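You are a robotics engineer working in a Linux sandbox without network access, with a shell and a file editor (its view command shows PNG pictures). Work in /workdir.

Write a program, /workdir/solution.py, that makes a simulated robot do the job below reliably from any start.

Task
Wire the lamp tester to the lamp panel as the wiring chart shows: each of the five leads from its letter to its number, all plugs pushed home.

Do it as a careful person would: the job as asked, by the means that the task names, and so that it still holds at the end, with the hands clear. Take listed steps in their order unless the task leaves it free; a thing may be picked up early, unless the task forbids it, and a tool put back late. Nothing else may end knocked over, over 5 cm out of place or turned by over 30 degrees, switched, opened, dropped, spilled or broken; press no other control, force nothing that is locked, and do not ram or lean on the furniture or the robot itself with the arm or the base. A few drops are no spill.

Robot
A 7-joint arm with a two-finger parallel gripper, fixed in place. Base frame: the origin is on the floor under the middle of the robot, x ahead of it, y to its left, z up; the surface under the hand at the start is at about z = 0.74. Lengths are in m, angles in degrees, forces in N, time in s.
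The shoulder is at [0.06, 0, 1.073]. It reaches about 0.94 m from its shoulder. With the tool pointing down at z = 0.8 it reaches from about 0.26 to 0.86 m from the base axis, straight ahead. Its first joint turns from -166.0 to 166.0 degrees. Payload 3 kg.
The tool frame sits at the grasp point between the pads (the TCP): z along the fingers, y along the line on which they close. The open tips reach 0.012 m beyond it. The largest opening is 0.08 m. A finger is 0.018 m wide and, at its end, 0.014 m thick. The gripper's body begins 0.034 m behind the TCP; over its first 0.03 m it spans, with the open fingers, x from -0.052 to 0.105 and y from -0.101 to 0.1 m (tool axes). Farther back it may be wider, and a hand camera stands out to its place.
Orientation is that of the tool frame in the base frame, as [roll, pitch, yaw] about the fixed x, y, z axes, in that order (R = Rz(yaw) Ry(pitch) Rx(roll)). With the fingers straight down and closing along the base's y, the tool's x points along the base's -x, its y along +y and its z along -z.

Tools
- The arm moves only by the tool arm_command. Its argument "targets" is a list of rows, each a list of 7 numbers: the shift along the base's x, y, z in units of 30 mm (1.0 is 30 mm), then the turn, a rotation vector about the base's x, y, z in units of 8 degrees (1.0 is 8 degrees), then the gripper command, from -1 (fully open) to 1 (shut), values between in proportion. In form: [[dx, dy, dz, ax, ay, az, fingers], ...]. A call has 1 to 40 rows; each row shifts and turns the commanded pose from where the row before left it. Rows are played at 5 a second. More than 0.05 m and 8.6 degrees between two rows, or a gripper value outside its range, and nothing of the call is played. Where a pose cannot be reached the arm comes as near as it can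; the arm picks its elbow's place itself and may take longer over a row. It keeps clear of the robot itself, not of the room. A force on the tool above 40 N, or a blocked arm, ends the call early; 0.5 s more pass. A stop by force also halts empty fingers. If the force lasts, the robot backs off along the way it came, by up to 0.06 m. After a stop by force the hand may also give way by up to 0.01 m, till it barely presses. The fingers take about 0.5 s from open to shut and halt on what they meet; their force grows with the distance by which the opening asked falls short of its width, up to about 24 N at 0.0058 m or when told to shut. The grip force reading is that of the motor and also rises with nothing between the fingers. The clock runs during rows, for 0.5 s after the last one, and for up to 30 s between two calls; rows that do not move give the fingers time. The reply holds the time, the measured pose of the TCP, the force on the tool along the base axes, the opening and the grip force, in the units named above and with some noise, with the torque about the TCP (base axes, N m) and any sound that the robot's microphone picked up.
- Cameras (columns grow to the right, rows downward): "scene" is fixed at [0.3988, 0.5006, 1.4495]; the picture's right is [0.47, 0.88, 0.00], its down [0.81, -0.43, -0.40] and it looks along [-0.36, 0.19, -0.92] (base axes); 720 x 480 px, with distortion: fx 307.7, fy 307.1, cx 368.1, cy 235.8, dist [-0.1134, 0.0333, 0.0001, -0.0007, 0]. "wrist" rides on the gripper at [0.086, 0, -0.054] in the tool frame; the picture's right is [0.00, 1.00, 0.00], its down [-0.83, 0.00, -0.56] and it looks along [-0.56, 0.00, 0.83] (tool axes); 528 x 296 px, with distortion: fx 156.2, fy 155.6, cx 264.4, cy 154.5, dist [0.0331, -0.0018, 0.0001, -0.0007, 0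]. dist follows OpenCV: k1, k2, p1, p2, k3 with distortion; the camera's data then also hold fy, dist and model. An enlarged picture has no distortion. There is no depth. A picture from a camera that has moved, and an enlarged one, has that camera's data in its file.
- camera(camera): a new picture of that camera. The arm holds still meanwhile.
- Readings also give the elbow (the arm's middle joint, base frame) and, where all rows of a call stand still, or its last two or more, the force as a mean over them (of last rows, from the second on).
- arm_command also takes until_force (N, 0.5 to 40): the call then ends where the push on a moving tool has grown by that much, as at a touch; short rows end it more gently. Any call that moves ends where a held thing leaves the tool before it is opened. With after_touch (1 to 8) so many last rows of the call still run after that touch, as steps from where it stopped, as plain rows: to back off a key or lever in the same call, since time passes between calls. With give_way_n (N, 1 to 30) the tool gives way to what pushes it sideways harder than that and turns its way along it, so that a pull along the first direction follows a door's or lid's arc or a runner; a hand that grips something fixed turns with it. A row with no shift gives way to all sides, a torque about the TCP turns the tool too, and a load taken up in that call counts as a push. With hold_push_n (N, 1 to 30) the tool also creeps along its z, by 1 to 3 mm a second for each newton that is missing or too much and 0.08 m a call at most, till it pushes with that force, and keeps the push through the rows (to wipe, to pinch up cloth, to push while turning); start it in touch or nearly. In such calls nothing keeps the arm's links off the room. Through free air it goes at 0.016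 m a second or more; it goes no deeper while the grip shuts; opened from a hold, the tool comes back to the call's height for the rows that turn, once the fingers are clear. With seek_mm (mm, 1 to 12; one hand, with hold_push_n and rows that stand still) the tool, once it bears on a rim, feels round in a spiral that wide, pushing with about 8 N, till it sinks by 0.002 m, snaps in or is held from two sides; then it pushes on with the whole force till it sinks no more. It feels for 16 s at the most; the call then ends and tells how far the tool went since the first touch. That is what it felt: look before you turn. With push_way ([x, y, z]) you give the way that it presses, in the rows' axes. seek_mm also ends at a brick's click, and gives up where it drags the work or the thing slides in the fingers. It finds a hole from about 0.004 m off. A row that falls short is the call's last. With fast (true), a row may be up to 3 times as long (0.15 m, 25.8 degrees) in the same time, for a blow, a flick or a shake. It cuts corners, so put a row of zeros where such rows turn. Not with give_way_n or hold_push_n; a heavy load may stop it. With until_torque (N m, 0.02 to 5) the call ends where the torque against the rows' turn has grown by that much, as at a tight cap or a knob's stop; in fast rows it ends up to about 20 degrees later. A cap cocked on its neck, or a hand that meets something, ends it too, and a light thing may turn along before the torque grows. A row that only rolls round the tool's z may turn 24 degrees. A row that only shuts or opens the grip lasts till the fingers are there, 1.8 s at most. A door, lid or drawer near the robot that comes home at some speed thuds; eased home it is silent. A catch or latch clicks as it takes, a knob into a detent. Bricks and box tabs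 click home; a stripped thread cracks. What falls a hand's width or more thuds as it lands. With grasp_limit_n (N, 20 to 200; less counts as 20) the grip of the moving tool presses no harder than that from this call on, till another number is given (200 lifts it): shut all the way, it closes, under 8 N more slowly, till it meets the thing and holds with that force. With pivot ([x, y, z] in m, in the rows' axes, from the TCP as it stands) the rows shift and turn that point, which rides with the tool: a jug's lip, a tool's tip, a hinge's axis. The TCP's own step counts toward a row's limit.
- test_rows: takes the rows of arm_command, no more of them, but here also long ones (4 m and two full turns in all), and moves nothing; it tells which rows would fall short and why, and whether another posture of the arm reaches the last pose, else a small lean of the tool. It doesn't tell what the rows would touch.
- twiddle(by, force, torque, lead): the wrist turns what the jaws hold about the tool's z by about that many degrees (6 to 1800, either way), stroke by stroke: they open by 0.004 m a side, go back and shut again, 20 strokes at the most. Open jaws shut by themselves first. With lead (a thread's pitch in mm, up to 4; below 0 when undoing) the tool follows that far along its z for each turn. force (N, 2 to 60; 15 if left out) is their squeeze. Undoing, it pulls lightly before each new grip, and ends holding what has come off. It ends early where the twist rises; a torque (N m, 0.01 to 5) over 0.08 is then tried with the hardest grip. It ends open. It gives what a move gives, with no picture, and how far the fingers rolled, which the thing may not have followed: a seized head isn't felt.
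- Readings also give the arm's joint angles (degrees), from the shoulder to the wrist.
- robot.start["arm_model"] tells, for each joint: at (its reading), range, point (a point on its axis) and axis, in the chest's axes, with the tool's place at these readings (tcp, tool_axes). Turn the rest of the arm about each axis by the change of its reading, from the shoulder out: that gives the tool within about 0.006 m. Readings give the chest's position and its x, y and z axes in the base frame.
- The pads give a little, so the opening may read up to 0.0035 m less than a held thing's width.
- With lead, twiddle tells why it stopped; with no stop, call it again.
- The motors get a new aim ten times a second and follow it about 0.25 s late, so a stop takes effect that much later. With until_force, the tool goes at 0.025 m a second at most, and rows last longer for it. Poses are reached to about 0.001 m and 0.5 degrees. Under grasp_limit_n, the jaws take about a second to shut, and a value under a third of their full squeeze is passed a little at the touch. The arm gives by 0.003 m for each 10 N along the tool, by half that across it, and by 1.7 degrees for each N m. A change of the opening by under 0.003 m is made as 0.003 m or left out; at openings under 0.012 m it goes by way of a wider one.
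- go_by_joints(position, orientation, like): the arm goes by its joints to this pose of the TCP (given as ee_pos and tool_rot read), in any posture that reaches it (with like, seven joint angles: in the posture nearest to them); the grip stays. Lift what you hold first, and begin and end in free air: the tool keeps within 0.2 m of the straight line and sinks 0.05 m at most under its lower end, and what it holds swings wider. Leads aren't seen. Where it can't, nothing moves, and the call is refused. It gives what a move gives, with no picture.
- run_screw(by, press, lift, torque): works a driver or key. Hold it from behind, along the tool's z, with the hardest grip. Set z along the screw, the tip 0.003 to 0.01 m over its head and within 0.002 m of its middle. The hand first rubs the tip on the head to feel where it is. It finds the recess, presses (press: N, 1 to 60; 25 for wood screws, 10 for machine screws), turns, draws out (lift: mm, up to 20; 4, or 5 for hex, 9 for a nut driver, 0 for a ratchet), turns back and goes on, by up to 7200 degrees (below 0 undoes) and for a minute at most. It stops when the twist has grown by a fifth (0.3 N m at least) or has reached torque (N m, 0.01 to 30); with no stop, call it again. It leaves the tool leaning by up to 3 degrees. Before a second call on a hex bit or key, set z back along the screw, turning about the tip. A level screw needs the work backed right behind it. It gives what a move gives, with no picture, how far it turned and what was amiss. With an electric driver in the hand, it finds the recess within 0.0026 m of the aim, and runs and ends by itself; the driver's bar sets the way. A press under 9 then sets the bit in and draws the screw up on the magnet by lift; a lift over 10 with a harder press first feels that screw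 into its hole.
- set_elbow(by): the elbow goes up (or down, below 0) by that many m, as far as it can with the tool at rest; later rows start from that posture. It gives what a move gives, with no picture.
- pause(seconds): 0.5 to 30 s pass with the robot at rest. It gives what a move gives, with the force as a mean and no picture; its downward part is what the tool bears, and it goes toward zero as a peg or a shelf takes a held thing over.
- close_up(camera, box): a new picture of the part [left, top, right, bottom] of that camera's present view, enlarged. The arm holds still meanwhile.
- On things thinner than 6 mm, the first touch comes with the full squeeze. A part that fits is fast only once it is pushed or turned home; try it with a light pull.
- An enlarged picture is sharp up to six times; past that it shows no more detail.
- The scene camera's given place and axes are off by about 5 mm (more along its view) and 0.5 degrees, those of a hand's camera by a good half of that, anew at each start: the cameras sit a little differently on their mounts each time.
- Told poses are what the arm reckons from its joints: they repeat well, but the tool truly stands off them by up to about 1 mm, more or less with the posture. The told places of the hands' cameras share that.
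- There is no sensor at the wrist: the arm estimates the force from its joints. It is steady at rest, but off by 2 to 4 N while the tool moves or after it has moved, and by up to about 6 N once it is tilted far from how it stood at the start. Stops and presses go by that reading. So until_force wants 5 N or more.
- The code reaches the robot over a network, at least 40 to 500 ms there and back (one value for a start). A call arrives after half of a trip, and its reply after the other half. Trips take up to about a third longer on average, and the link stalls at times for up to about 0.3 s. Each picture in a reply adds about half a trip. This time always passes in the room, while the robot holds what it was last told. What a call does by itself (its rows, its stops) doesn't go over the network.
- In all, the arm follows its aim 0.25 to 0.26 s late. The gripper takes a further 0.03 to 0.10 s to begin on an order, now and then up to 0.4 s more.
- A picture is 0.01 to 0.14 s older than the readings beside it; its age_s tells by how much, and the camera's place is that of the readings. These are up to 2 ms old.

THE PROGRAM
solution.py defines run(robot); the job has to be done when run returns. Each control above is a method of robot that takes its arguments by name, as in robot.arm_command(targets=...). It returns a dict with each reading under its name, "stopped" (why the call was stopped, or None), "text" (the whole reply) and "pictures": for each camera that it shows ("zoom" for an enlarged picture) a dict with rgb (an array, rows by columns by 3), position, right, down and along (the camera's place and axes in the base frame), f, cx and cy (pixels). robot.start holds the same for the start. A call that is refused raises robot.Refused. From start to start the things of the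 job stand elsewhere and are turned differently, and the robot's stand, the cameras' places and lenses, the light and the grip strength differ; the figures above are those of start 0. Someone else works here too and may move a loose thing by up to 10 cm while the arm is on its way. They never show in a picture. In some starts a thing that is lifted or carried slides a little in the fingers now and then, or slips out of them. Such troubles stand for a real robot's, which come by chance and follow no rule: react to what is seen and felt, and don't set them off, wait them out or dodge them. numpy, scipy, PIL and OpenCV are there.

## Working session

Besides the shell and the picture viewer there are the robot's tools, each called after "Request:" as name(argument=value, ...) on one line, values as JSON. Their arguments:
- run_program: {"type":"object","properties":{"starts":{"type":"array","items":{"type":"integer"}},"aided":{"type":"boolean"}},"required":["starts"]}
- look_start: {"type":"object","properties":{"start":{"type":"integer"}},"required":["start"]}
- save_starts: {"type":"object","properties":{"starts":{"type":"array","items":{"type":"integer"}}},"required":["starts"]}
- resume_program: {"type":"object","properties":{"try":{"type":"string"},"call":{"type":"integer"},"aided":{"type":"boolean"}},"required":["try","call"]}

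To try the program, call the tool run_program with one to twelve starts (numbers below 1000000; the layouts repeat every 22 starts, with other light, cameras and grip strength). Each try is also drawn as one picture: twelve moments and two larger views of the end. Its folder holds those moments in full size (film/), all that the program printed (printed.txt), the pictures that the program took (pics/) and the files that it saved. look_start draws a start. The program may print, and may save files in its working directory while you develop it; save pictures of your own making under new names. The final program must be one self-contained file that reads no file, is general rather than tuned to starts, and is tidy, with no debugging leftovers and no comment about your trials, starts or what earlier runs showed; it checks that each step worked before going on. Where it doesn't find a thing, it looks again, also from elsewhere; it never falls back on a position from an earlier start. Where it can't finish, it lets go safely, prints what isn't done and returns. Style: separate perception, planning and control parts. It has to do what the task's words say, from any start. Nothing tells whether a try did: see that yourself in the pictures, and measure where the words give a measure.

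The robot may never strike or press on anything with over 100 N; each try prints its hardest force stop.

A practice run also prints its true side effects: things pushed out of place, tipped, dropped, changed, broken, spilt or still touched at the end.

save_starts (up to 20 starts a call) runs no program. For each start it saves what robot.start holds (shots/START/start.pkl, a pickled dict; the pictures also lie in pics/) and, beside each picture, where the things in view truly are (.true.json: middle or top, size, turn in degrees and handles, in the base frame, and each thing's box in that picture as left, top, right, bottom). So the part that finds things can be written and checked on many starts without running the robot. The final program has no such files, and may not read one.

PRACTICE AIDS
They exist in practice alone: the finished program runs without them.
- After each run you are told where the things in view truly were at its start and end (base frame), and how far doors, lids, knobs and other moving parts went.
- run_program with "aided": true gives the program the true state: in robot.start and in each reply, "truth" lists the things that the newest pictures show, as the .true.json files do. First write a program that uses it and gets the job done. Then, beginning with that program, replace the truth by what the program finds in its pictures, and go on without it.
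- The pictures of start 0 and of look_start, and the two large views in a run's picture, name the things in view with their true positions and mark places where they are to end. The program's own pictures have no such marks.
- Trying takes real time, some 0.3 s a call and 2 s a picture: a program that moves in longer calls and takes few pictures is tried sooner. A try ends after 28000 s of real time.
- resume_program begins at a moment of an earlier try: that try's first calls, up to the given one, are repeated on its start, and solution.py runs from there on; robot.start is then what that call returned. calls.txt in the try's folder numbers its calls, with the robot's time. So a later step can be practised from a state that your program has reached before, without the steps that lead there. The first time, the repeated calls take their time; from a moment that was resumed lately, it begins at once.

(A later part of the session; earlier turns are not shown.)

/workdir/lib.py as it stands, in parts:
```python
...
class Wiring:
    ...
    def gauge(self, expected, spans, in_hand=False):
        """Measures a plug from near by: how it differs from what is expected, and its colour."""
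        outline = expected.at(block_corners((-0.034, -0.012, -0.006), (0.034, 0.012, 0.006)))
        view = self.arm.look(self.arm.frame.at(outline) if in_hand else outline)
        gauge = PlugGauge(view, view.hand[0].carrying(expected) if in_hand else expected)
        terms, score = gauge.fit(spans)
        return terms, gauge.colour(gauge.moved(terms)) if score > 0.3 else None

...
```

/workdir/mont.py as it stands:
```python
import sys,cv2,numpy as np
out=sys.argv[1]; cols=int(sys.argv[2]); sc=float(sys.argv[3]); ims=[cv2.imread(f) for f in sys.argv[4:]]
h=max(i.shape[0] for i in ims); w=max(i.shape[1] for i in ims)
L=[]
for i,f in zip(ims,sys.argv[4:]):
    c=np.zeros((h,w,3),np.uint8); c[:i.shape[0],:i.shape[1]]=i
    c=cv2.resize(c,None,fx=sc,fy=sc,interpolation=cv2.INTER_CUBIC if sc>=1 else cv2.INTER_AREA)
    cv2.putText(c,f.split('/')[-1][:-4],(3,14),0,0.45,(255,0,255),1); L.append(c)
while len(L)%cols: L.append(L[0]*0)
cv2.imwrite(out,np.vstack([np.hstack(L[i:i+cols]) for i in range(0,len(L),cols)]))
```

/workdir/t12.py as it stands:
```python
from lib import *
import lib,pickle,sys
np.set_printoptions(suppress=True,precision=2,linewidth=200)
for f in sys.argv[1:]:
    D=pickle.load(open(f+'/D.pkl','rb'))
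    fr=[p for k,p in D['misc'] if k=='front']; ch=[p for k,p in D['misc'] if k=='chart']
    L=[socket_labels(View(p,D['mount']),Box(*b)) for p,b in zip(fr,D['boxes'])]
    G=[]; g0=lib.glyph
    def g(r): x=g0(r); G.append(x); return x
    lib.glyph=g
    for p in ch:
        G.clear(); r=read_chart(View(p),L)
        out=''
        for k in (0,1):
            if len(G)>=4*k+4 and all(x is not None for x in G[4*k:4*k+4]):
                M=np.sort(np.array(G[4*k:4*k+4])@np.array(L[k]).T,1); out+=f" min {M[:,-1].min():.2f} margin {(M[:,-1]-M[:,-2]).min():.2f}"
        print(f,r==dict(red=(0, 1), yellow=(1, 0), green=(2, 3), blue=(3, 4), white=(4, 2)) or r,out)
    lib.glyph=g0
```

```bash
cd /workdir; python t12.py runs/014_start*; cat > lg.sh <<'E'
# condensed log: lg.sh run [from to]
awk -v a=${2:-0} -v b=${3:-99999} '{n=substr($1,2)+0; if(n>=a&&n<=b) print}' runs/$1/log.txt | grep -v "heard: snap  F" | grep -v "^\S* \S*  gauge.* truth (" | grep -v "push True" | grep -v "^\S* \S*  close" | grep -v "took w 0.011[0-4]"| sed 's/np.float64//g; s/array//g; s/stopped in row/row/; s/socket //; s/ of the / /; s/^\[\([0-9]*\) [0-9]*s\]/\1/' | cut -c1-${4:-170}
E
sh lg.sh 014_start0
```

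```text
runs/014_start0 True  min 0.99 margin 0.33 min 0.99 margin 0.42
runs/014_start1 True  min 0.98 margin 0.30 min 0.96 margin 0.43
runs/014_start16 True  min 0.98 margin 0.30 min 0.97 margin 0.40
runs/014_start7 True  min 0.99 margin 0.31 min 0.93 margin 0.41
24 chart {'red': (0, 1), 'yellow': (1, 0), 'green': (2, 3), 'blue': (3, 4), 'white': (4, 2)}
24 boxes [(([160.4, 520.7, 779. ]), (135.14)), (([320.2, 680.6, 779. ]), (135.13))] [ 3.3 -0.   2.5 -3.5  1.4 -2.6]
28 SURVEY r(94,47)h-18s0.94 r(52,33)h-17s0.90 y(283,95)h26s0.90 y(322,76)h26s0.86 g(-57,60)h-7s0.83 g(-101,58)h3s0.78 b(172,69)h5s0.93 b(216,64)h5s0.91 w(35,129)h-16s0.95
28 JOB green(-57,60)h-7s0.83 4 panel
32  grasp body cost 0.00 skew 0 tilt 29 off -6.0 tips 1.2
54 SURVEY r(94,47)h-18s0.94 r(53,33)h-17s0.90 y(283,96)h26s0.90 y(322,76)h27s0.86 g(-100,60)h44s0.91 b(173,69)h5s0.90 b(216,64)h5s0.77 w(35,129)h-16s0.89 w(-16,112)h-14s0
54 JOB green(-100,60)h44s0.91 3 tester
58  grasp body cost 0.08 skew -12 tilt 29 off -6.0 tips 1.2
79 SURVEY r(94,47)h-19s0.93 r(53,33)h-16s0.90 y(283,95)h26s0.90 y(322,76)h26s0.85 b(172,68)h5s0.93 b(216,64)h5s0.90 w(-16,111)h-13s0.89 w(34,125)h-18s0.85
79 JOB blue(172,68)h5s0.93 ('WAY', ('red', 'yellow'))
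83  grasp body cost 0.05 skew -180 tilt 0 off -6.0 tips 1.2
83  MOVE to (213,170) turn -5
90    cmd {} stop:  heard: pop  F [-0.4, -0.4, 0.0] w 0.0113
99 INSPECT False
102 SURVEY r(94,47)h-18s0.94 r(53,33)h-16s0.90 y(283,96)h26s0.89 y(322,77)h26s0.86 g(257,99)h-26s0.92 b(216,65)h6s0.90 w(-16,111)h-13s0.89 w(35,126)h-18s0.81
102 JOB green(257,99)h-26s0.92 4 panel
106  grasp body cost 0.03 skew 0 tilt 29 off -8.5 tips 1.2
127 SURVEY r(94,47)h-19s0.94 r(53,33)h-16s0.90 y(283,96)h26s0.90 y(322,76)h27s0.86 b(216,65)h7s0.90 b(213,158)h-30s0.75 w(34,126)h-17s0.96 w(-16,111)h-13s0.89
127 JOB white(-16,111)h-13s0.89 ('WAY', ('red', 'yellow', 'blue'))
131  grasp body cost 0.03 skew 0 tilt 0 off -6.0 tips 1.2
131  MOVE to (-37,160) turn 14
144 SURVEY r(94,47)h-18s0.94 r(53,33)h-17s0.90 y(283,96)h26s0.89 y(323,76)h26s0.85 b(216,65)h6s0.89 b(213,159)h-31s0.75 w(34,126)h-17s0.96 w(-39,158)h-15s0.89
144 JOB red(94,47)h-18s0.94 2 panel
148  grasp body cost 0.00 skew 0 tilt 29 off -6.0 tips 1.2
170 SURVEY r(52,33)h-20s0.89 y(283,96)h26s0.90 y(322,77)h26s0.85 b(216,65)h7s0.90 b(214,161)h-35s0.63 w(36,127)h-4s0.93 w(-39,157)h-14s0.91
170 JOB red(52,33)h-20s0.89 1 tester
174  grasp body cost 0.06 skew 0 tilt 38 off -6.0 tips 1.2
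194 SURVEY y(283,95)h26s0.90 y(322,76)h27s0.85 b(216,65)h7s0.77 b(213,158)h-30s0.73 w(-39,157)h-15s0.90 w(33,128)h-15s0.86
194 JOB yellow(283,95)h26s0.90 2 tester
198  grasp body cost 0.00 skew 0 tilt 29 off -6.0 tips 1.2
219 SURVEY y(316,72)h-51s0.96 b(216,65)h6s0.77 b(211,157)h-34s0.76 w(-38,157)h-15s0.89 w(34,128)h-15s0.83
219 JOB yellow(316,72)h-51s0.96 1 panel
223  grasp body cost 0.17 skew 24 tilt 29 off -6.0 tips 1.2
243 SURVEY b(216,65)h6s0.77 b(211,157)h-34s0.74 w(-39,157)h-15s0.89 w(33,128)h-14s0.87
243 JOB blue(211,157)h-34s0.74 4 tester
247  grasp body cost 0.36 skew 0 tilt 29 off -6.0 tips 4.4
253  took w 0.0109 off [-0.7 -0.3  0.8] F [-0.5  1.4 -0.5]
263    cmd {} stop: row 3: the force on the tool passed its limit at 40 N (the  heard: None  F [0.3, 1.2, -1.7] w 0.0198
263 PRINT Trying again: the arm fell short: row 3: the force on the tool passed its limit at 40 N (the readings are from after the stop); the commanded pose is now the me
269 SURVEY b(216,64)h-6s0.75 w(-39,158)h-15s0.89 w(33,129)h-13s0.84
269 JOB blue(216,64)h-6s0.75 5 panel
273  grasp body cost 4.56 skew 0 tilt 22 off -3.5 tips 4.4
274  grasp body cost 0.37 skew 24 tilt 25 off 11.0 tips 1.2
274  MOVE to (233,120) turn -19
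288 SURVEY b(234,119)h-20s0.67 w(-39,157)h-16s0.89 w(42,128)h-7s0.80
288 JOB blue(234,119)h-20s0.67 5 panel
292  grasp body cost 7.61 skew 0 tilt 22 off -11.0 tips 4.4
293  grasp CORD cost 0.57 skew 164 tilt 0 off -51.5 tips 0.6
293  MOVE to (233,170) turn 35
300  took w 0.0026 off [-0.2  0.8  0.5] F [-1.   1.2  1.4]
307 SURVEY b(234,170)h-4s0.86 w(-38,157)h-15s0.89 w(42,129)h-10s0.73
307 JOB blue(234,170)h-4s0.86 5 panel
311  grasp body cost 0.00 skew 0 tilt 29 off -6.0 tips 1.2
331 SURVEY w(-38,157)h-16s0.88 w(41,128)h-8s0.87
331 JOB white(41,128)h-8s0.87 3 panel
335  grasp body cost 0.78 skew 24 tilt 22 off -11.0 tips 4.4
336  grasp body cost 0.52 skew 0 tilt 0 off -11.0 tips 4.4
336  MOVE to (103,210) turn 8
342  took w 0.011 off [0.1 0.1 0.4] F [-0.6  0.5  1.9]
343    cmd {} stop:  heard: pop  F [0.2, 1.4, 0.1] w 0.011
370 INSPECT False
373 SURVEY y(7,106)h47s0.87 w(103,211)h-7s0.95 w(-39,157)h-14s0.91
373 JOB yellow(7,106)h47s0.87 2 tester
377  grasp body cost 3.43 skew 12 tilt 22 off -11.0 tips 1.2
378  grasp CORD cost 0.71 skew -31 tilt 0 off -103.5 tips 0.6
378  MOVE to (3,180) turn -22
385  took w 0.0026 off [-0.2 -0.7  0.5] F [-1.4 -1.4  1.9]
392 SURVEY y(21,223)h39s0.92 w(103,211)h-7s0.97 w(-39,157)h-15s0.90
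392 JOB yellow(21,223)h39s0.92 2 tester
396  grasp body cost 0.00 skew 0 tilt 29 off -6.0 tips 1.2
417 SURVEY w(103,209)h-20s0.97 w(-39,157)h-15s0.80
417 JOB white(103,209)h-20s0.97 3 panel
421  grasp body cost 0.00 skew 0 tilt 29 off -6.0 tips 1.2
441 SURVEY w(-39,157)h-14s0.81
441 JOB white(-39,157)h-14s0.81 5 tester
445  grasp body cost 1.34 skew 36 tilt 22 off -11.0 tips 4.4
446  grasp CORD cost 0.53 skew 17 tilt 0 off -35.9 tips 0.6
446  MOVE to (-37,210) turn -2
453  took w 0.0022 off [0.1 0.2 0.5] F [ 0.4  0.8 -0.4]
460 SURVEY w(-43,208)h22s0.88
460 JOB white(-43,208)h22s0.88 5 tester
464  grasp body cost 0.00 skew 0 tilt 29 off -6.0 tips 1.2
513 INSPECT True
513 PRINT All five leads are plugged in as the chart shows.
513 END real 983
```

```bash
cd /workdir; R=runs/014_start0; python mont.py v/a.png 3 0.9 $R/s0{54,79}.png $R/s{102,127,194,243,269,288,307,331,373,441}.png;  python mont.py v/b.png 4 0.9 $R/c082.png $R/c246.png $R/c272.png $R/c334.png; sed -n '84,92p;254,266p;337,346p' $R/calls.txt | cut -c1-200; awk '{n=substr($1,2)+0; if(n>=247&&n<=265) print}' $R/log.txt | cut -c1-200
```

```text
84 124.1 s arm_command
85 125.1 s arm_command
86 126.1 s arm_command
87 127.2 s arm_command
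88 129.0 s arm_command
89 130.0 s arm_command
90 133.4 s arm_command
91 134.7 s arm_command
92 136.4 s arm_command
254 382.4 s arm_command
255 383.2 s arm_command
256 383.3 s close_up
257 385.6 s arm_command
258 386.7 s arm_command
259 387.7 s arm_command
260 388.7 s arm_command
261 395.0 s arm_command
262 396.4 s arm_command
263 397.7 s arm_command
264 399.0 s arm_command
265 400.4 s arm_command
266 401.3 s arm_command
337 506.7 s arm_command
338 507.8 s arm_command
339 508.8 s arm_command
340 509.8 s arm_command
341 511.6 s arm_command
342 512.6 s arm_command
343 516.1 s arm_command
344 517.3 s arm_command
345 518.3 s arm_command
346 519.6 s arm_command
[247 369s]  grasp body cost 0.36 skew 0 tilt 29 off -6.0 tips 4.4
[253 378s]  took w 0.0109 off [-0.7 -0.3  0.8] F [-0.5  1.4 -0.5]
[256 383s]  gauge [ 0.1  0.4 -2.2 -1.   0.6] 0.48 blue truth (array([0.4, 0.4, 0.1]), 0, 88)
[261 389s]    cmd {'until_force': 26.0} stop:  heard: snap  F [9.4, -15.5, 0.0] w 0.0109
[261 395s]  push True lean 0.0 plug-home [ 5.5 -0.6  0.3] w 0.0109 F [  9.4 -15.5   0. ]
[263 396s]    cmd {} stop: stopped in row 3: the force on the tool passed its limit at 40 N (the  heard: None  F [0.3, 1.2, -1.7] w 0.0198
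[263 398s] PRINT Trying again: the arm fell short: stopped in row 3: the force on the tool passed its limit at 40 N (the readings are from after the stop); the commanded pose is now the measured one.
```

View /workdir/v/a.png

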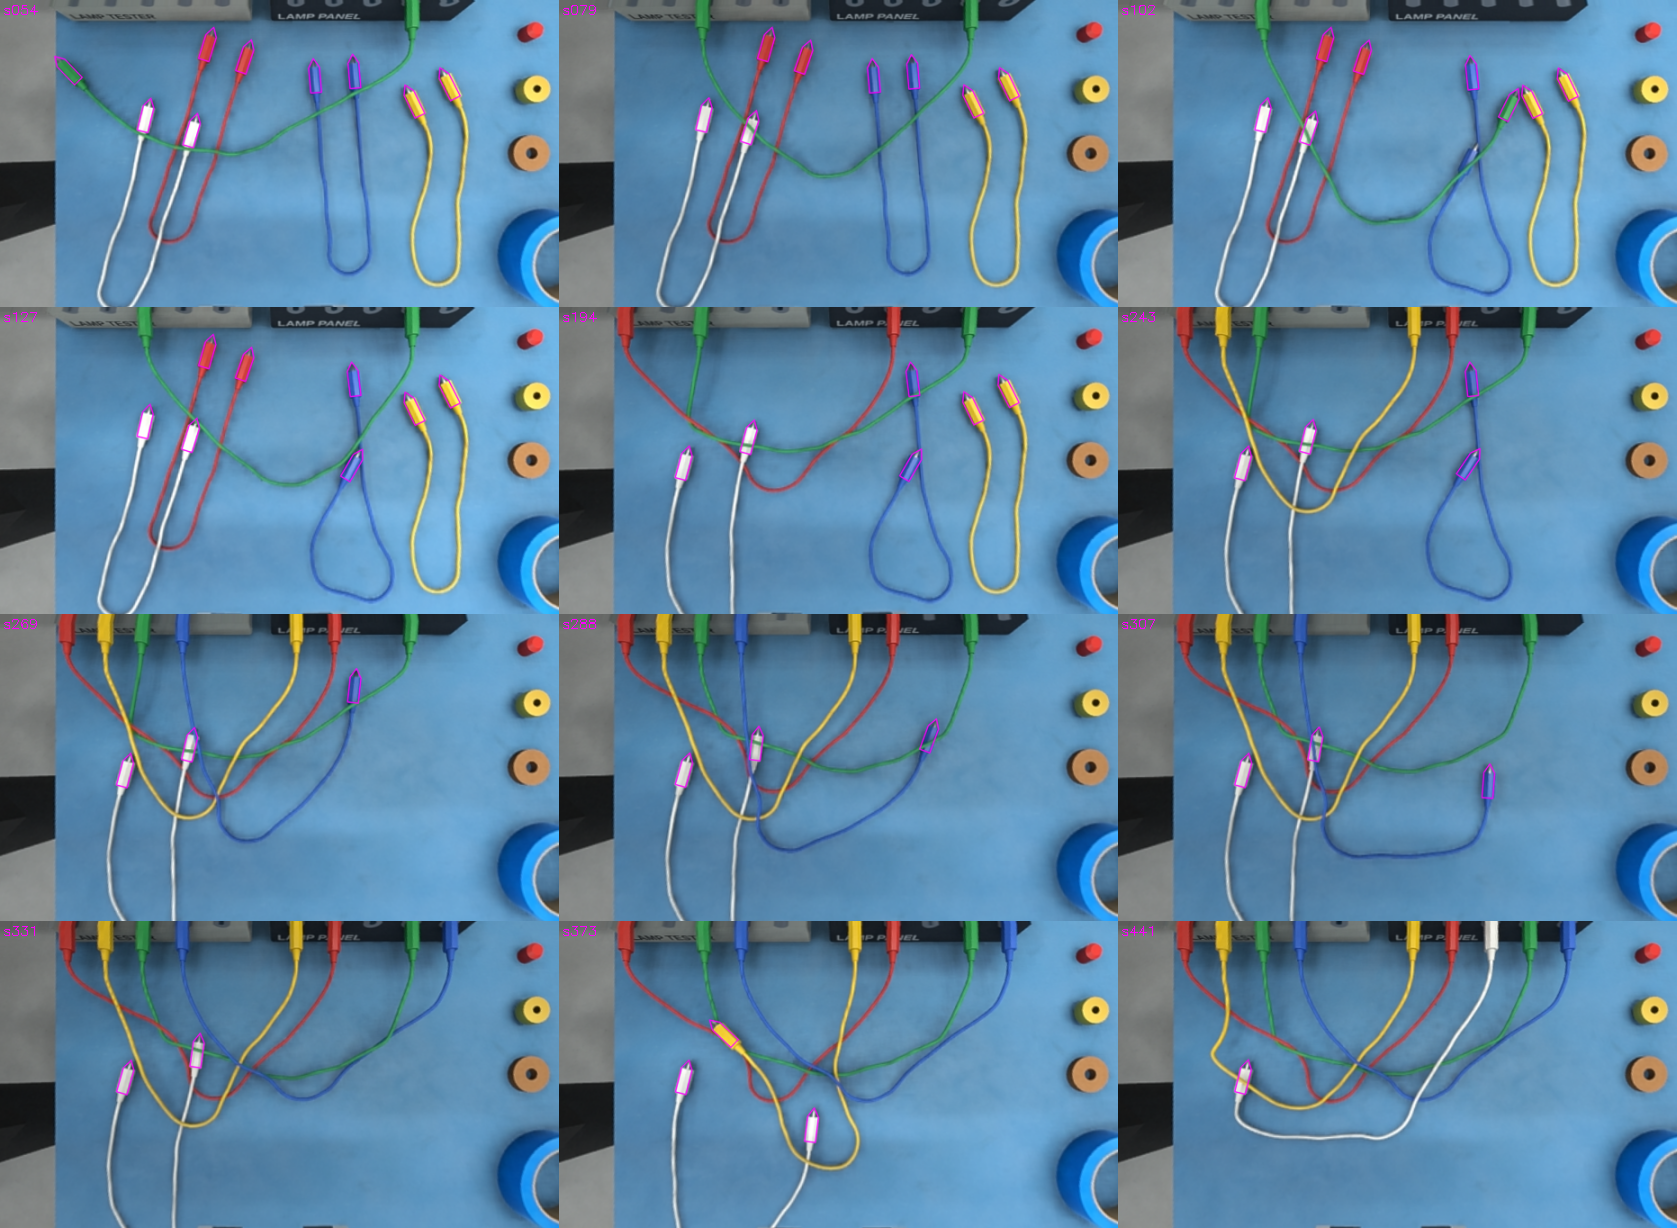

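View /workdir/v/b.png

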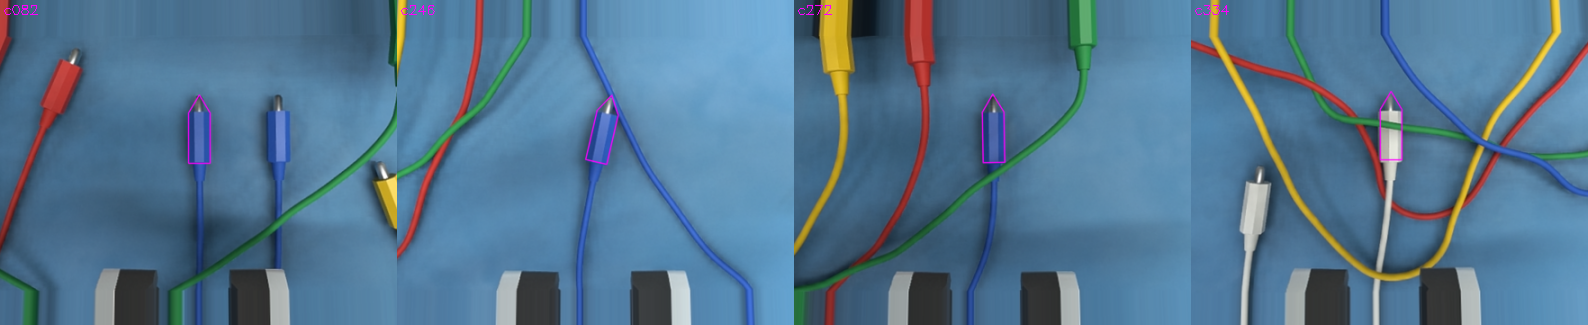

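```bash
cd /workdir; sh lg.sh 014_start1 25 330 130 | grep -v SURVEY; echo; sh lg.sh 014_start7 25 520 130| grep -v SURVEY
```

```text
28 JOB yellow(292,61)h-29s0.94 ('WAY', ('blue', 'green', 'red', 'white'))
32  grasp CORD cost 0.61 skew -2 tilt 25 off -44.0 tips 0.6
32  MOVE to (263,160) turn 14
39  took w 0.0016 off [ 0.7 -0.3  0.2] F [-0.8 -1.   1.3]
46 JOB blue(210,145)h-15s0.89 5 panel
50  grasp body cost 0.00 skew 0 tilt 29 off -6.0 tips 1.2
54  took w 0.0109 off [0.1 0.1 0.2] F [ 0.6 -0.8  2.2]
64 PRINT Trying again: a place to look from is out of reach.
70 JOB blue(171,132)h17s0.89 4 tester
74  grasp body cost 0.00 skew 0 tilt 29 off -6.0 tips 1.2
80  took w 0.0109 off [-0.2  0.3 -0.1] F [0.8 0.9 0.3]
94 JOB white(147,39)h-21s0.96 3 panel
98  grasp body cost 0.08 skew 12 tilt 29 off -6.0 tips 1.2
116    cmd {} stop: row 3: the force on the tool passed its limit at 40 N (the  heard: None  F [-0.8, -0.8, 0.0] w 0.02
116 PRINT Trying again: the arm fell short: row 3: the force on the tool passed its limit at 40 N (the readings are from after the
122 JOB white(106,22)h-22s0.91 5 tester
126  grasp body cost 0.20 skew 12 tilt 38 off -11.0 tips 1.2
133  took w 0.0109 off [ 0.  -0.2  0.1] F [-0.8 -1.   1.9]
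147 JOB green(-88,64)h11s0.82 ('WAY', ('red',))
151  grasp body cost 0.03 skew -180 tilt 0 off -6.0 tips 1.2
151  MOVE to (-77,130) turn -9
152 PRINT Trying again: the arm is held off its aim.
158 JOB red(26,135)h-12s0.91 1 tester
162  grasp body cost 0.00 skew 0 tilt 29 off -6.0 tips 1.2
163 PRINT Trying again: the arm is held off its aim.
169 JOB red(104,134)h-18s0.84 ('WAY', ('green',))
173  grasp body cost 0.58 skew -168 tilt 0 off -11.0 tips 4.4
173  MOVE to (143,90) turn 5
175 PRINT Trying again: the arm is held off its aim.
181 JOB green(-45,57)h10s0.88 4 panel
185  grasp body cost 0.00 skew 0 tilt 29 off -6.0 tips 1.2
186 PRINT Trying again: the arm is held off its aim.
192 JOB red(25,135)h-12s0.91 1 tester
196  grasp body cost 0.27 skew 0 tilt 29 off -11.0 tips 1.2
197 PRINT Trying again: the arm is held off its aim.
203 JOB green(-45,57)h11s0.88 4 panel
207  grasp body cost 0.31 skew 0 tilt 29 off -11.0 tips 1.2
208 PRINT Trying again: the arm is held off its aim.
214 JOB red(104,134)h-18s0.85 2 panel
218  grasp body cost 0.71 skew 36 tilt 29 off -11.0 tips 4.4
220 PRINT Trying again: the arm is held off its aim.
226 JOB red(26,135)h-13s0.91 1 tester
229 JOB red(25,135)h-12s0.96 1 tester
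232 JOB red(26,135)h-13s0.74 1 tester
235 JOB red(26,134)h-10s0.86 1 tester
239  grasp body cost 0.35 skew 36 tilt 29 off -6.0 tips 1.2
241 PRINT Trying again: the arm is held off its aim.
247 JOB green(-45,57)h11s0.87 4 panel
250 JOB green(-45,58)h9s0.96 4 panel
253 JOB green(-47,57)h14s0.66 4 panel
256 JOB red(104,133)h-17s0.84 2 panel
260  grasp body cost 1.09 skew 24 tilt 22 off -11.0 tips 4.4
261  grasp CORD cost 0.63 skew 0 tilt 0 off -68.0 tips 0.6
261  MOVE to (83,220) turn 3
263 PRINT Trying again: the arm is held off its aim.
269 JOB green(-45,57)h11s0.88 4 panel
272 JOB green(-45,58)h9s0.96 4 panel
275 JOB green(-41,58)h5s0.67 4 panel
278 JOB red(26,134)h-10s0.86 1 tester
282  grasp body cost 0.42 skew -24 tilt 29 off -3.5 tips 1.2
284 PRINT Trying again: the arm is held off its aim.
290 JOB green(-45,57)h11s0.88 4 panel
293 JOB green(-45,58)h9s0.96 4 panel
296 JOB green(-47,58)h13s0.66 4 panel
299 JOB red(104,132)h-17s0.85 2 panel
303  grasp body cost 1.19 skew 12 tilt 22 off -11.0 tips 4.4
304  grasp CORD cost 0.63 skew 180 tilt 0 off -60.0 tips 0.6
304  MOVE to (83,220) turn 3
306 PRINT Trying again: the arm is held off its aim.
312 JOB green(-45,56)h11s0.89 4 panel
315 JOB green(-45,57)h9s0.96 4 panel
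318 JOB green(-47,57)h14s0.66 4 panel
321 JOB red(26,134)h-11s0.86 1 tester
325  grasp body cost 0.64 skew -24 tilt 29 off -11.0 tips 1.2
327 PRINT Trying again: the arm is held off its aim.

27 chart {'red': (0, 1), 'yellow': (1, 0), 'green': (2, 3), 'blue': (3, 4), 'white': (4, 2)}
27 boxes [(([194.4, 486. , 779.8]), (135.21)), (([354. , 646.4, 780.1]), (135.2))] [ 3.3 -0.1  3.6  3.5  0.5 -0.2]
31 JOB green(-53,78)h2s0.85 ('WAY', ('red', 'yellow', 'blue'))
35  grasp body cost 0.03 skew -180 tilt 0 off -6.0 tips 1.2
35  MOVE to (-67,160) turn -1
48 JOB white(20,152)h0s0.95 ('WAY', ('red', 'yellow', 'blue', 'green'))
52  grasp body cost 0.42 skew 0 tilt 0 off -6.0 tips 4.4
52  MOVE to (223,210) turn 1
58  took w 0.0108 off [0.8 0.  0. ] F [ 0.3 -1.5 -0.5]
65 JOB red(66,89)h37s0.94 2 panel
69  grasp body cost 0.00 skew 0 tilt 29 off -6.0 tips 1.2
91 JOB red(40,127)h47s0.93 1 tester
95  grasp body cost 0.00 skew 0 tilt 29 off -6.0 tips 1.2
116 JOB yellow(304,78)h34s0.87 2 tester
120  grasp body cost 0.08 skew -12 tilt 29 off -6.0 tips 1.2
141 JOB yellow(330,55)h-55s0.96 1 panel
145  grasp body cost 0.17 skew 24 tilt 29 off -6.0 tips 1.2
168 JOB blue(171,137)h-15s0.76 ('WAY', ('white',))
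172  grasp body cost 0.68 skew 156 tilt 0 off 11.0 tips 4.4
172  MOVE to (223,170) turn 39
178 PRINT Trying again: the fingers met something above the blue plug.
184 JOB green(-67,156)h27s0.85 4 panel
188  grasp body cost 0.00 skew 0 tilt 29 off -6.0 tips 1.2
208 JOB green(-92,76)h53s0.92 3 tester
212  grasp body cost 1.14 skew 0 tilt 38 off -11.0 tips 4.4
213  grasp CORD cost 0.83 skew -158 tilt 0 off -151.5 tips 0.6
213  MOVE to (33,120) turn -4
220  took w 0.0027 off [ 0.1 -0.5  0.2] F [-0.5  0.2 -0.9]
228 JOB green(26,179)h89s0.91 3 tester
232  grasp body cost 0.48 skew -12 tilt 29 off -6.0 tips 4.4
253 JOB white(-24,150)h6s0.87 5 tester
257  grasp body cost 0.34 skew 0 tilt 29 off -11.0 tips 4.4
263  took w 0.0108 off [ 0.  -0.   0.4] F [0.1 2.3 0.4]
279 JOB white(144,132)h-46s0.96 3 panel
283  grasp body cost 7.56 skew 12 tilt 22 off -3.5 tips 4.4
284  grasp CORD cost 0.86 skew 132 tilt 0 off -156.7 tips 0.6
284  MOVE to (93,190) turn 53
291  took w 0.0024 off [ 0.2  0.2 -0.1] F [ 0.6 -0.2  0.5]
292    cmd {} stop:  heard: pop  F [1.5, -0.6, 0.4] w 0.0024
316 INSPECT False
319 JOB white(42,77)h-28s0.87 5 tester
323  grasp body cost 0.05 skew 0 tilt 29 off -3.5 tips 1.2
343 JOB white(65,169)h-30s0.74 3 panel
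347  grasp body cost 1.49 skew 12 tilt 29 off -3.5 tips 4.4
348  grasp CORD cost 0.63 skew 161 tilt 0 off -75.2 tips 0.6
348  MOVE to (73,230) turn 55
355  took w 0.0021 off [0.1 0.2 0.1] F [2.1 0.  0.2]
362 JOB white(71,230)h20s0.93 3 panel
366  grasp body cost 0.00 skew 0 tilt 29 off -6.0 tips 1.2
397 PRINT Trying again: no loose plug is in view.
412 PRINT Trying again: no loose plug is in view.
421 JOB blue(146,163)h164s0.60 4 tester
424 PRINT Trying again: the blue plug is not where it was seen.
439 PRINT Trying again: no loose plug is in view.
454 PRINT Trying again: no loose plug is in view.
469 PRINT Trying again: no loose plug is in view.
484 PRINT Trying again: no loose plug is in view.
499 JOB blue(414,260)h169s0.60 4 tester
499 PRINT Trying again: a place to look from is out of reach.
514 JOB blue(414,259)h170s0.62 4 tester
514 PRINT Trying again: a place to look from is out of reach.
```

```bash
cd /workdir; sh lg.sh 014_start16 25 620 130 | grep -v SURVEY | uniq -f1 | head -80
```

```text
27 chart {'red': (0, 1), 'yellow': (1, 0), 'green': (2, 3), 'blue': (3, 4), 'white': (4, 2)}
27 boxes [(([266.7, 556.3, 779. ]), (135.04)), (([426.5, 716.2, 779. ]), (135.08))] [ 1.4 -2.3 -2.4  0.1  6.9  0.2]
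31 JOB red(141,71)h14s0.95 ('WAY', ('yellow', 'blue', 'green'))
35  grasp body cost 0.03 skew -180 tilt 0 off -6.0 tips 1.2
35  MOVE to (113,220) turn -14
41    cmd {'until_force': 8.0} stop: row 3: the force on the tool changed by as much as was aske heard: None  F [0.2, -0.6, 2.7] w
46 JOB white(45,79)h-21s0.91 ('WAY', ('blue', 'yellow', 'green', 'red'))
50  grasp body cost 0.03 skew -180 tilt 0 off -6.0 tips 1.2
50  MOVE to (13,220) turn 21
63 JOB blue(177,143)h-8s0.89 4 tester
67  grasp body cost 0.03 skew 0 tilt 29 off -8.5 tips 1.2
86 JOB blue(224,153)h-11s0.88 5 panel
90  grasp body cost 0.38 skew 0 tilt 29 off -6.0 tips 4.4
96  took w 0.0109 off [-0.3  0.1  0.1] F [ 0.5 -1.   0.1]
106 PRINT Trying again: a place to look from is out of reach.
112 JOB yellow(204,59)h-8s0.96 2 tester
116  grasp body cost 0.00 skew 0 tilt 29 off -6.0 tips 1.2
138 JOB yellow(250,55)h-15s0.95 1 panel
142  grasp body cost 0.00 skew 0 tilt 29 off -6.0 tips 1.2
162 JOB white(5,63)h-21s0.87 ('WAY', ('green', 'red'))
166  grasp body cost 0.08 skew 0 tilt 25 off -6.0 tips 1.2
166  MOVE to (-17,230) turn 21
171    cmd {} stop:  heard: pop  F [-0.6, 6.3, 1.1] w 0.0112
190    cmd {'until_force': 26.0} stop: row 15: the force on the tool changed by as much as was ask heard: None  F [2.1, -1.5, 1.3]
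192  AGAIN 1 panel 0.0016191226054195758 True
195 PRINT Trying again: a place to look from is out of reach.
201 JOB yellow(-56,124)h17s0.82 2 tester
205  grasp body cost 5.06 skew 12 tilt 29 off -3.5 tips 4.4
206  grasp CORD cost 2.53 skew 87 tilt 0 off -157.4 tips 0.6
206  MOVE to (13,160) turn -40
213  took w 0.0028 off [0.3 0.9 0.8] F [0.5 0.6 2.3]
220 JOB yellow(9,186)h71s0.93 2 tester
224  grasp body cost 0.16 skew 0 tilt 38 off -3.5 tips 1.2
230  took w 0.0118 off [-0.6  0.   0.1] F [ 1.5  1.5 -0.7]
245 JOB green(-84,108)h-3s0.81 3 tester
249  grasp body cost 0.00 skew 0 tilt 29 off -6.0 tips 1.2
268 JOB green(37,141)h-26s0.93 4 panel
272  grasp body cost 0.00 skew 0 tilt 29 off -6.0 tips 1.2
294 JOB red(99,83)h21s0.95 ('WAY', ('white',))
298  grasp body cost 0.03 skew -180 tilt 0 off 0.0 tips 1.2
298  MOVE to (113,70) turn -1
311 JOB white(96,153)h-29s0.94 ('WAY', ('red',))
315  grasp CORD cost 0.79 skew 130 tilt 0 off -128.6 tips 0.6
315  MOVE to (73,190) turn 46
322  took w 0.0022 off [-0.1  0.3  0.7] F [ 1.  -0.2  0.6]
329 JOB red(113,69)h19s0.95 2 panel
333  grasp body cost 0.00 skew 0 tilt 29 off -6.0 tips 1.2
353 JOB red(116,147)h18s0.79 1 tester
357  grasp body cost 0.53 skew 12 tilt 29 off -11.0 tips 4.4
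364  took w 0.0109 off [ 0.5 -0.4  0.2] F [ 0.5 -0.9  1.4]
378 JOB white(61,187)h-27s0.85 3 panel
382  grasp body cost 3.63 skew 0 tilt 29 off -3.5 tips 4.4
383  grasp body cost 0.14 skew 0 tilt 0 off 11.0 tips 1.2
383  MOVE to (123,230) turn 27
389    cmd {} stop:  heard: pop  F [0.9, 0.5, -0.6] w 0.0112
413 PRINT Trying again: a place to look from is out of reach.
419 JOB yellow(10,93)h18s0.89 2 tester
423  grasp body cost 5.66 skew 0 tilt 22 off -11.0 tips 4.4
424  grasp CORD cost 0.72 skew -178 tilt 0 off -105.0 tips 0.6
424  MOVE to (-7,160) turn -36
431  took w 0.0022 off [-0.2  0.1  0.6] F [ 0.6 -0.8  2.4]
438 JOB yellow(-9,189)h-9s0.90 2 tester
442  grasp body cost 0.00 skew 0 tilt 29 off -6.0 tips 1.2
464 JOB white(56,207)h-7s0.82 3 panel
468  grasp body cost 2.77 skew -36 tilt 22 off -6.0 tips 4.4
473 PRINT Trying again: the white lead is not held properly.
479 JOB white(25,215)h14s0.92 5 tester
483  grasp body cost 0.00 skew 0 tilt 29 off -6.0 tips 1.2
505 JOB white(105,183)h-142s0.92 3 panel
508  grasp None
509  grasp body cost 0.19 skew -180 tilt 25 off 11.0 tips 1.2
509  MOVE to (113,220) turn 145
521 JOB white(113,219)h-59s0.97 3 panel
525  grasp body cost 0.08 skew 12 tilt 29 off -6.0 tips 1.2
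572 PRINT Trying again: a place to look from is out of reach.
```

```bash
cd /workdir; R=runs/014_start7; ls $R/s*.png | tr '\n' ' ' | sed 's/runs.014_start7.//g' | cut -c1-300;  python mont.py v/a.png 3 0.9 $R/s0{48,65,91}.png $R/s{168,208,228,253,279,319,343,362}.png $(ls $R/s3[89]*.png | head -1); R=runs/014_start16;  python mont.py v/b.png 3 0.9 $R/s063.png $R/s{112,162,201,245,268,294,329,378,419,464,505}.png
```

```text
s031.png s048.png s065.png s091.png s1001.png s1004.png s1007.png s1013.png s1016.png s1019.png s1022.png s1028.png s1031.png s1034.png s1037.png s1043.png s1046.png s1049.png s1052.png s116.png s141.png s168.png s184.png s208.png s228.png s253.png s279.png s319.png s343.png s362.png s388.png s391.p
```

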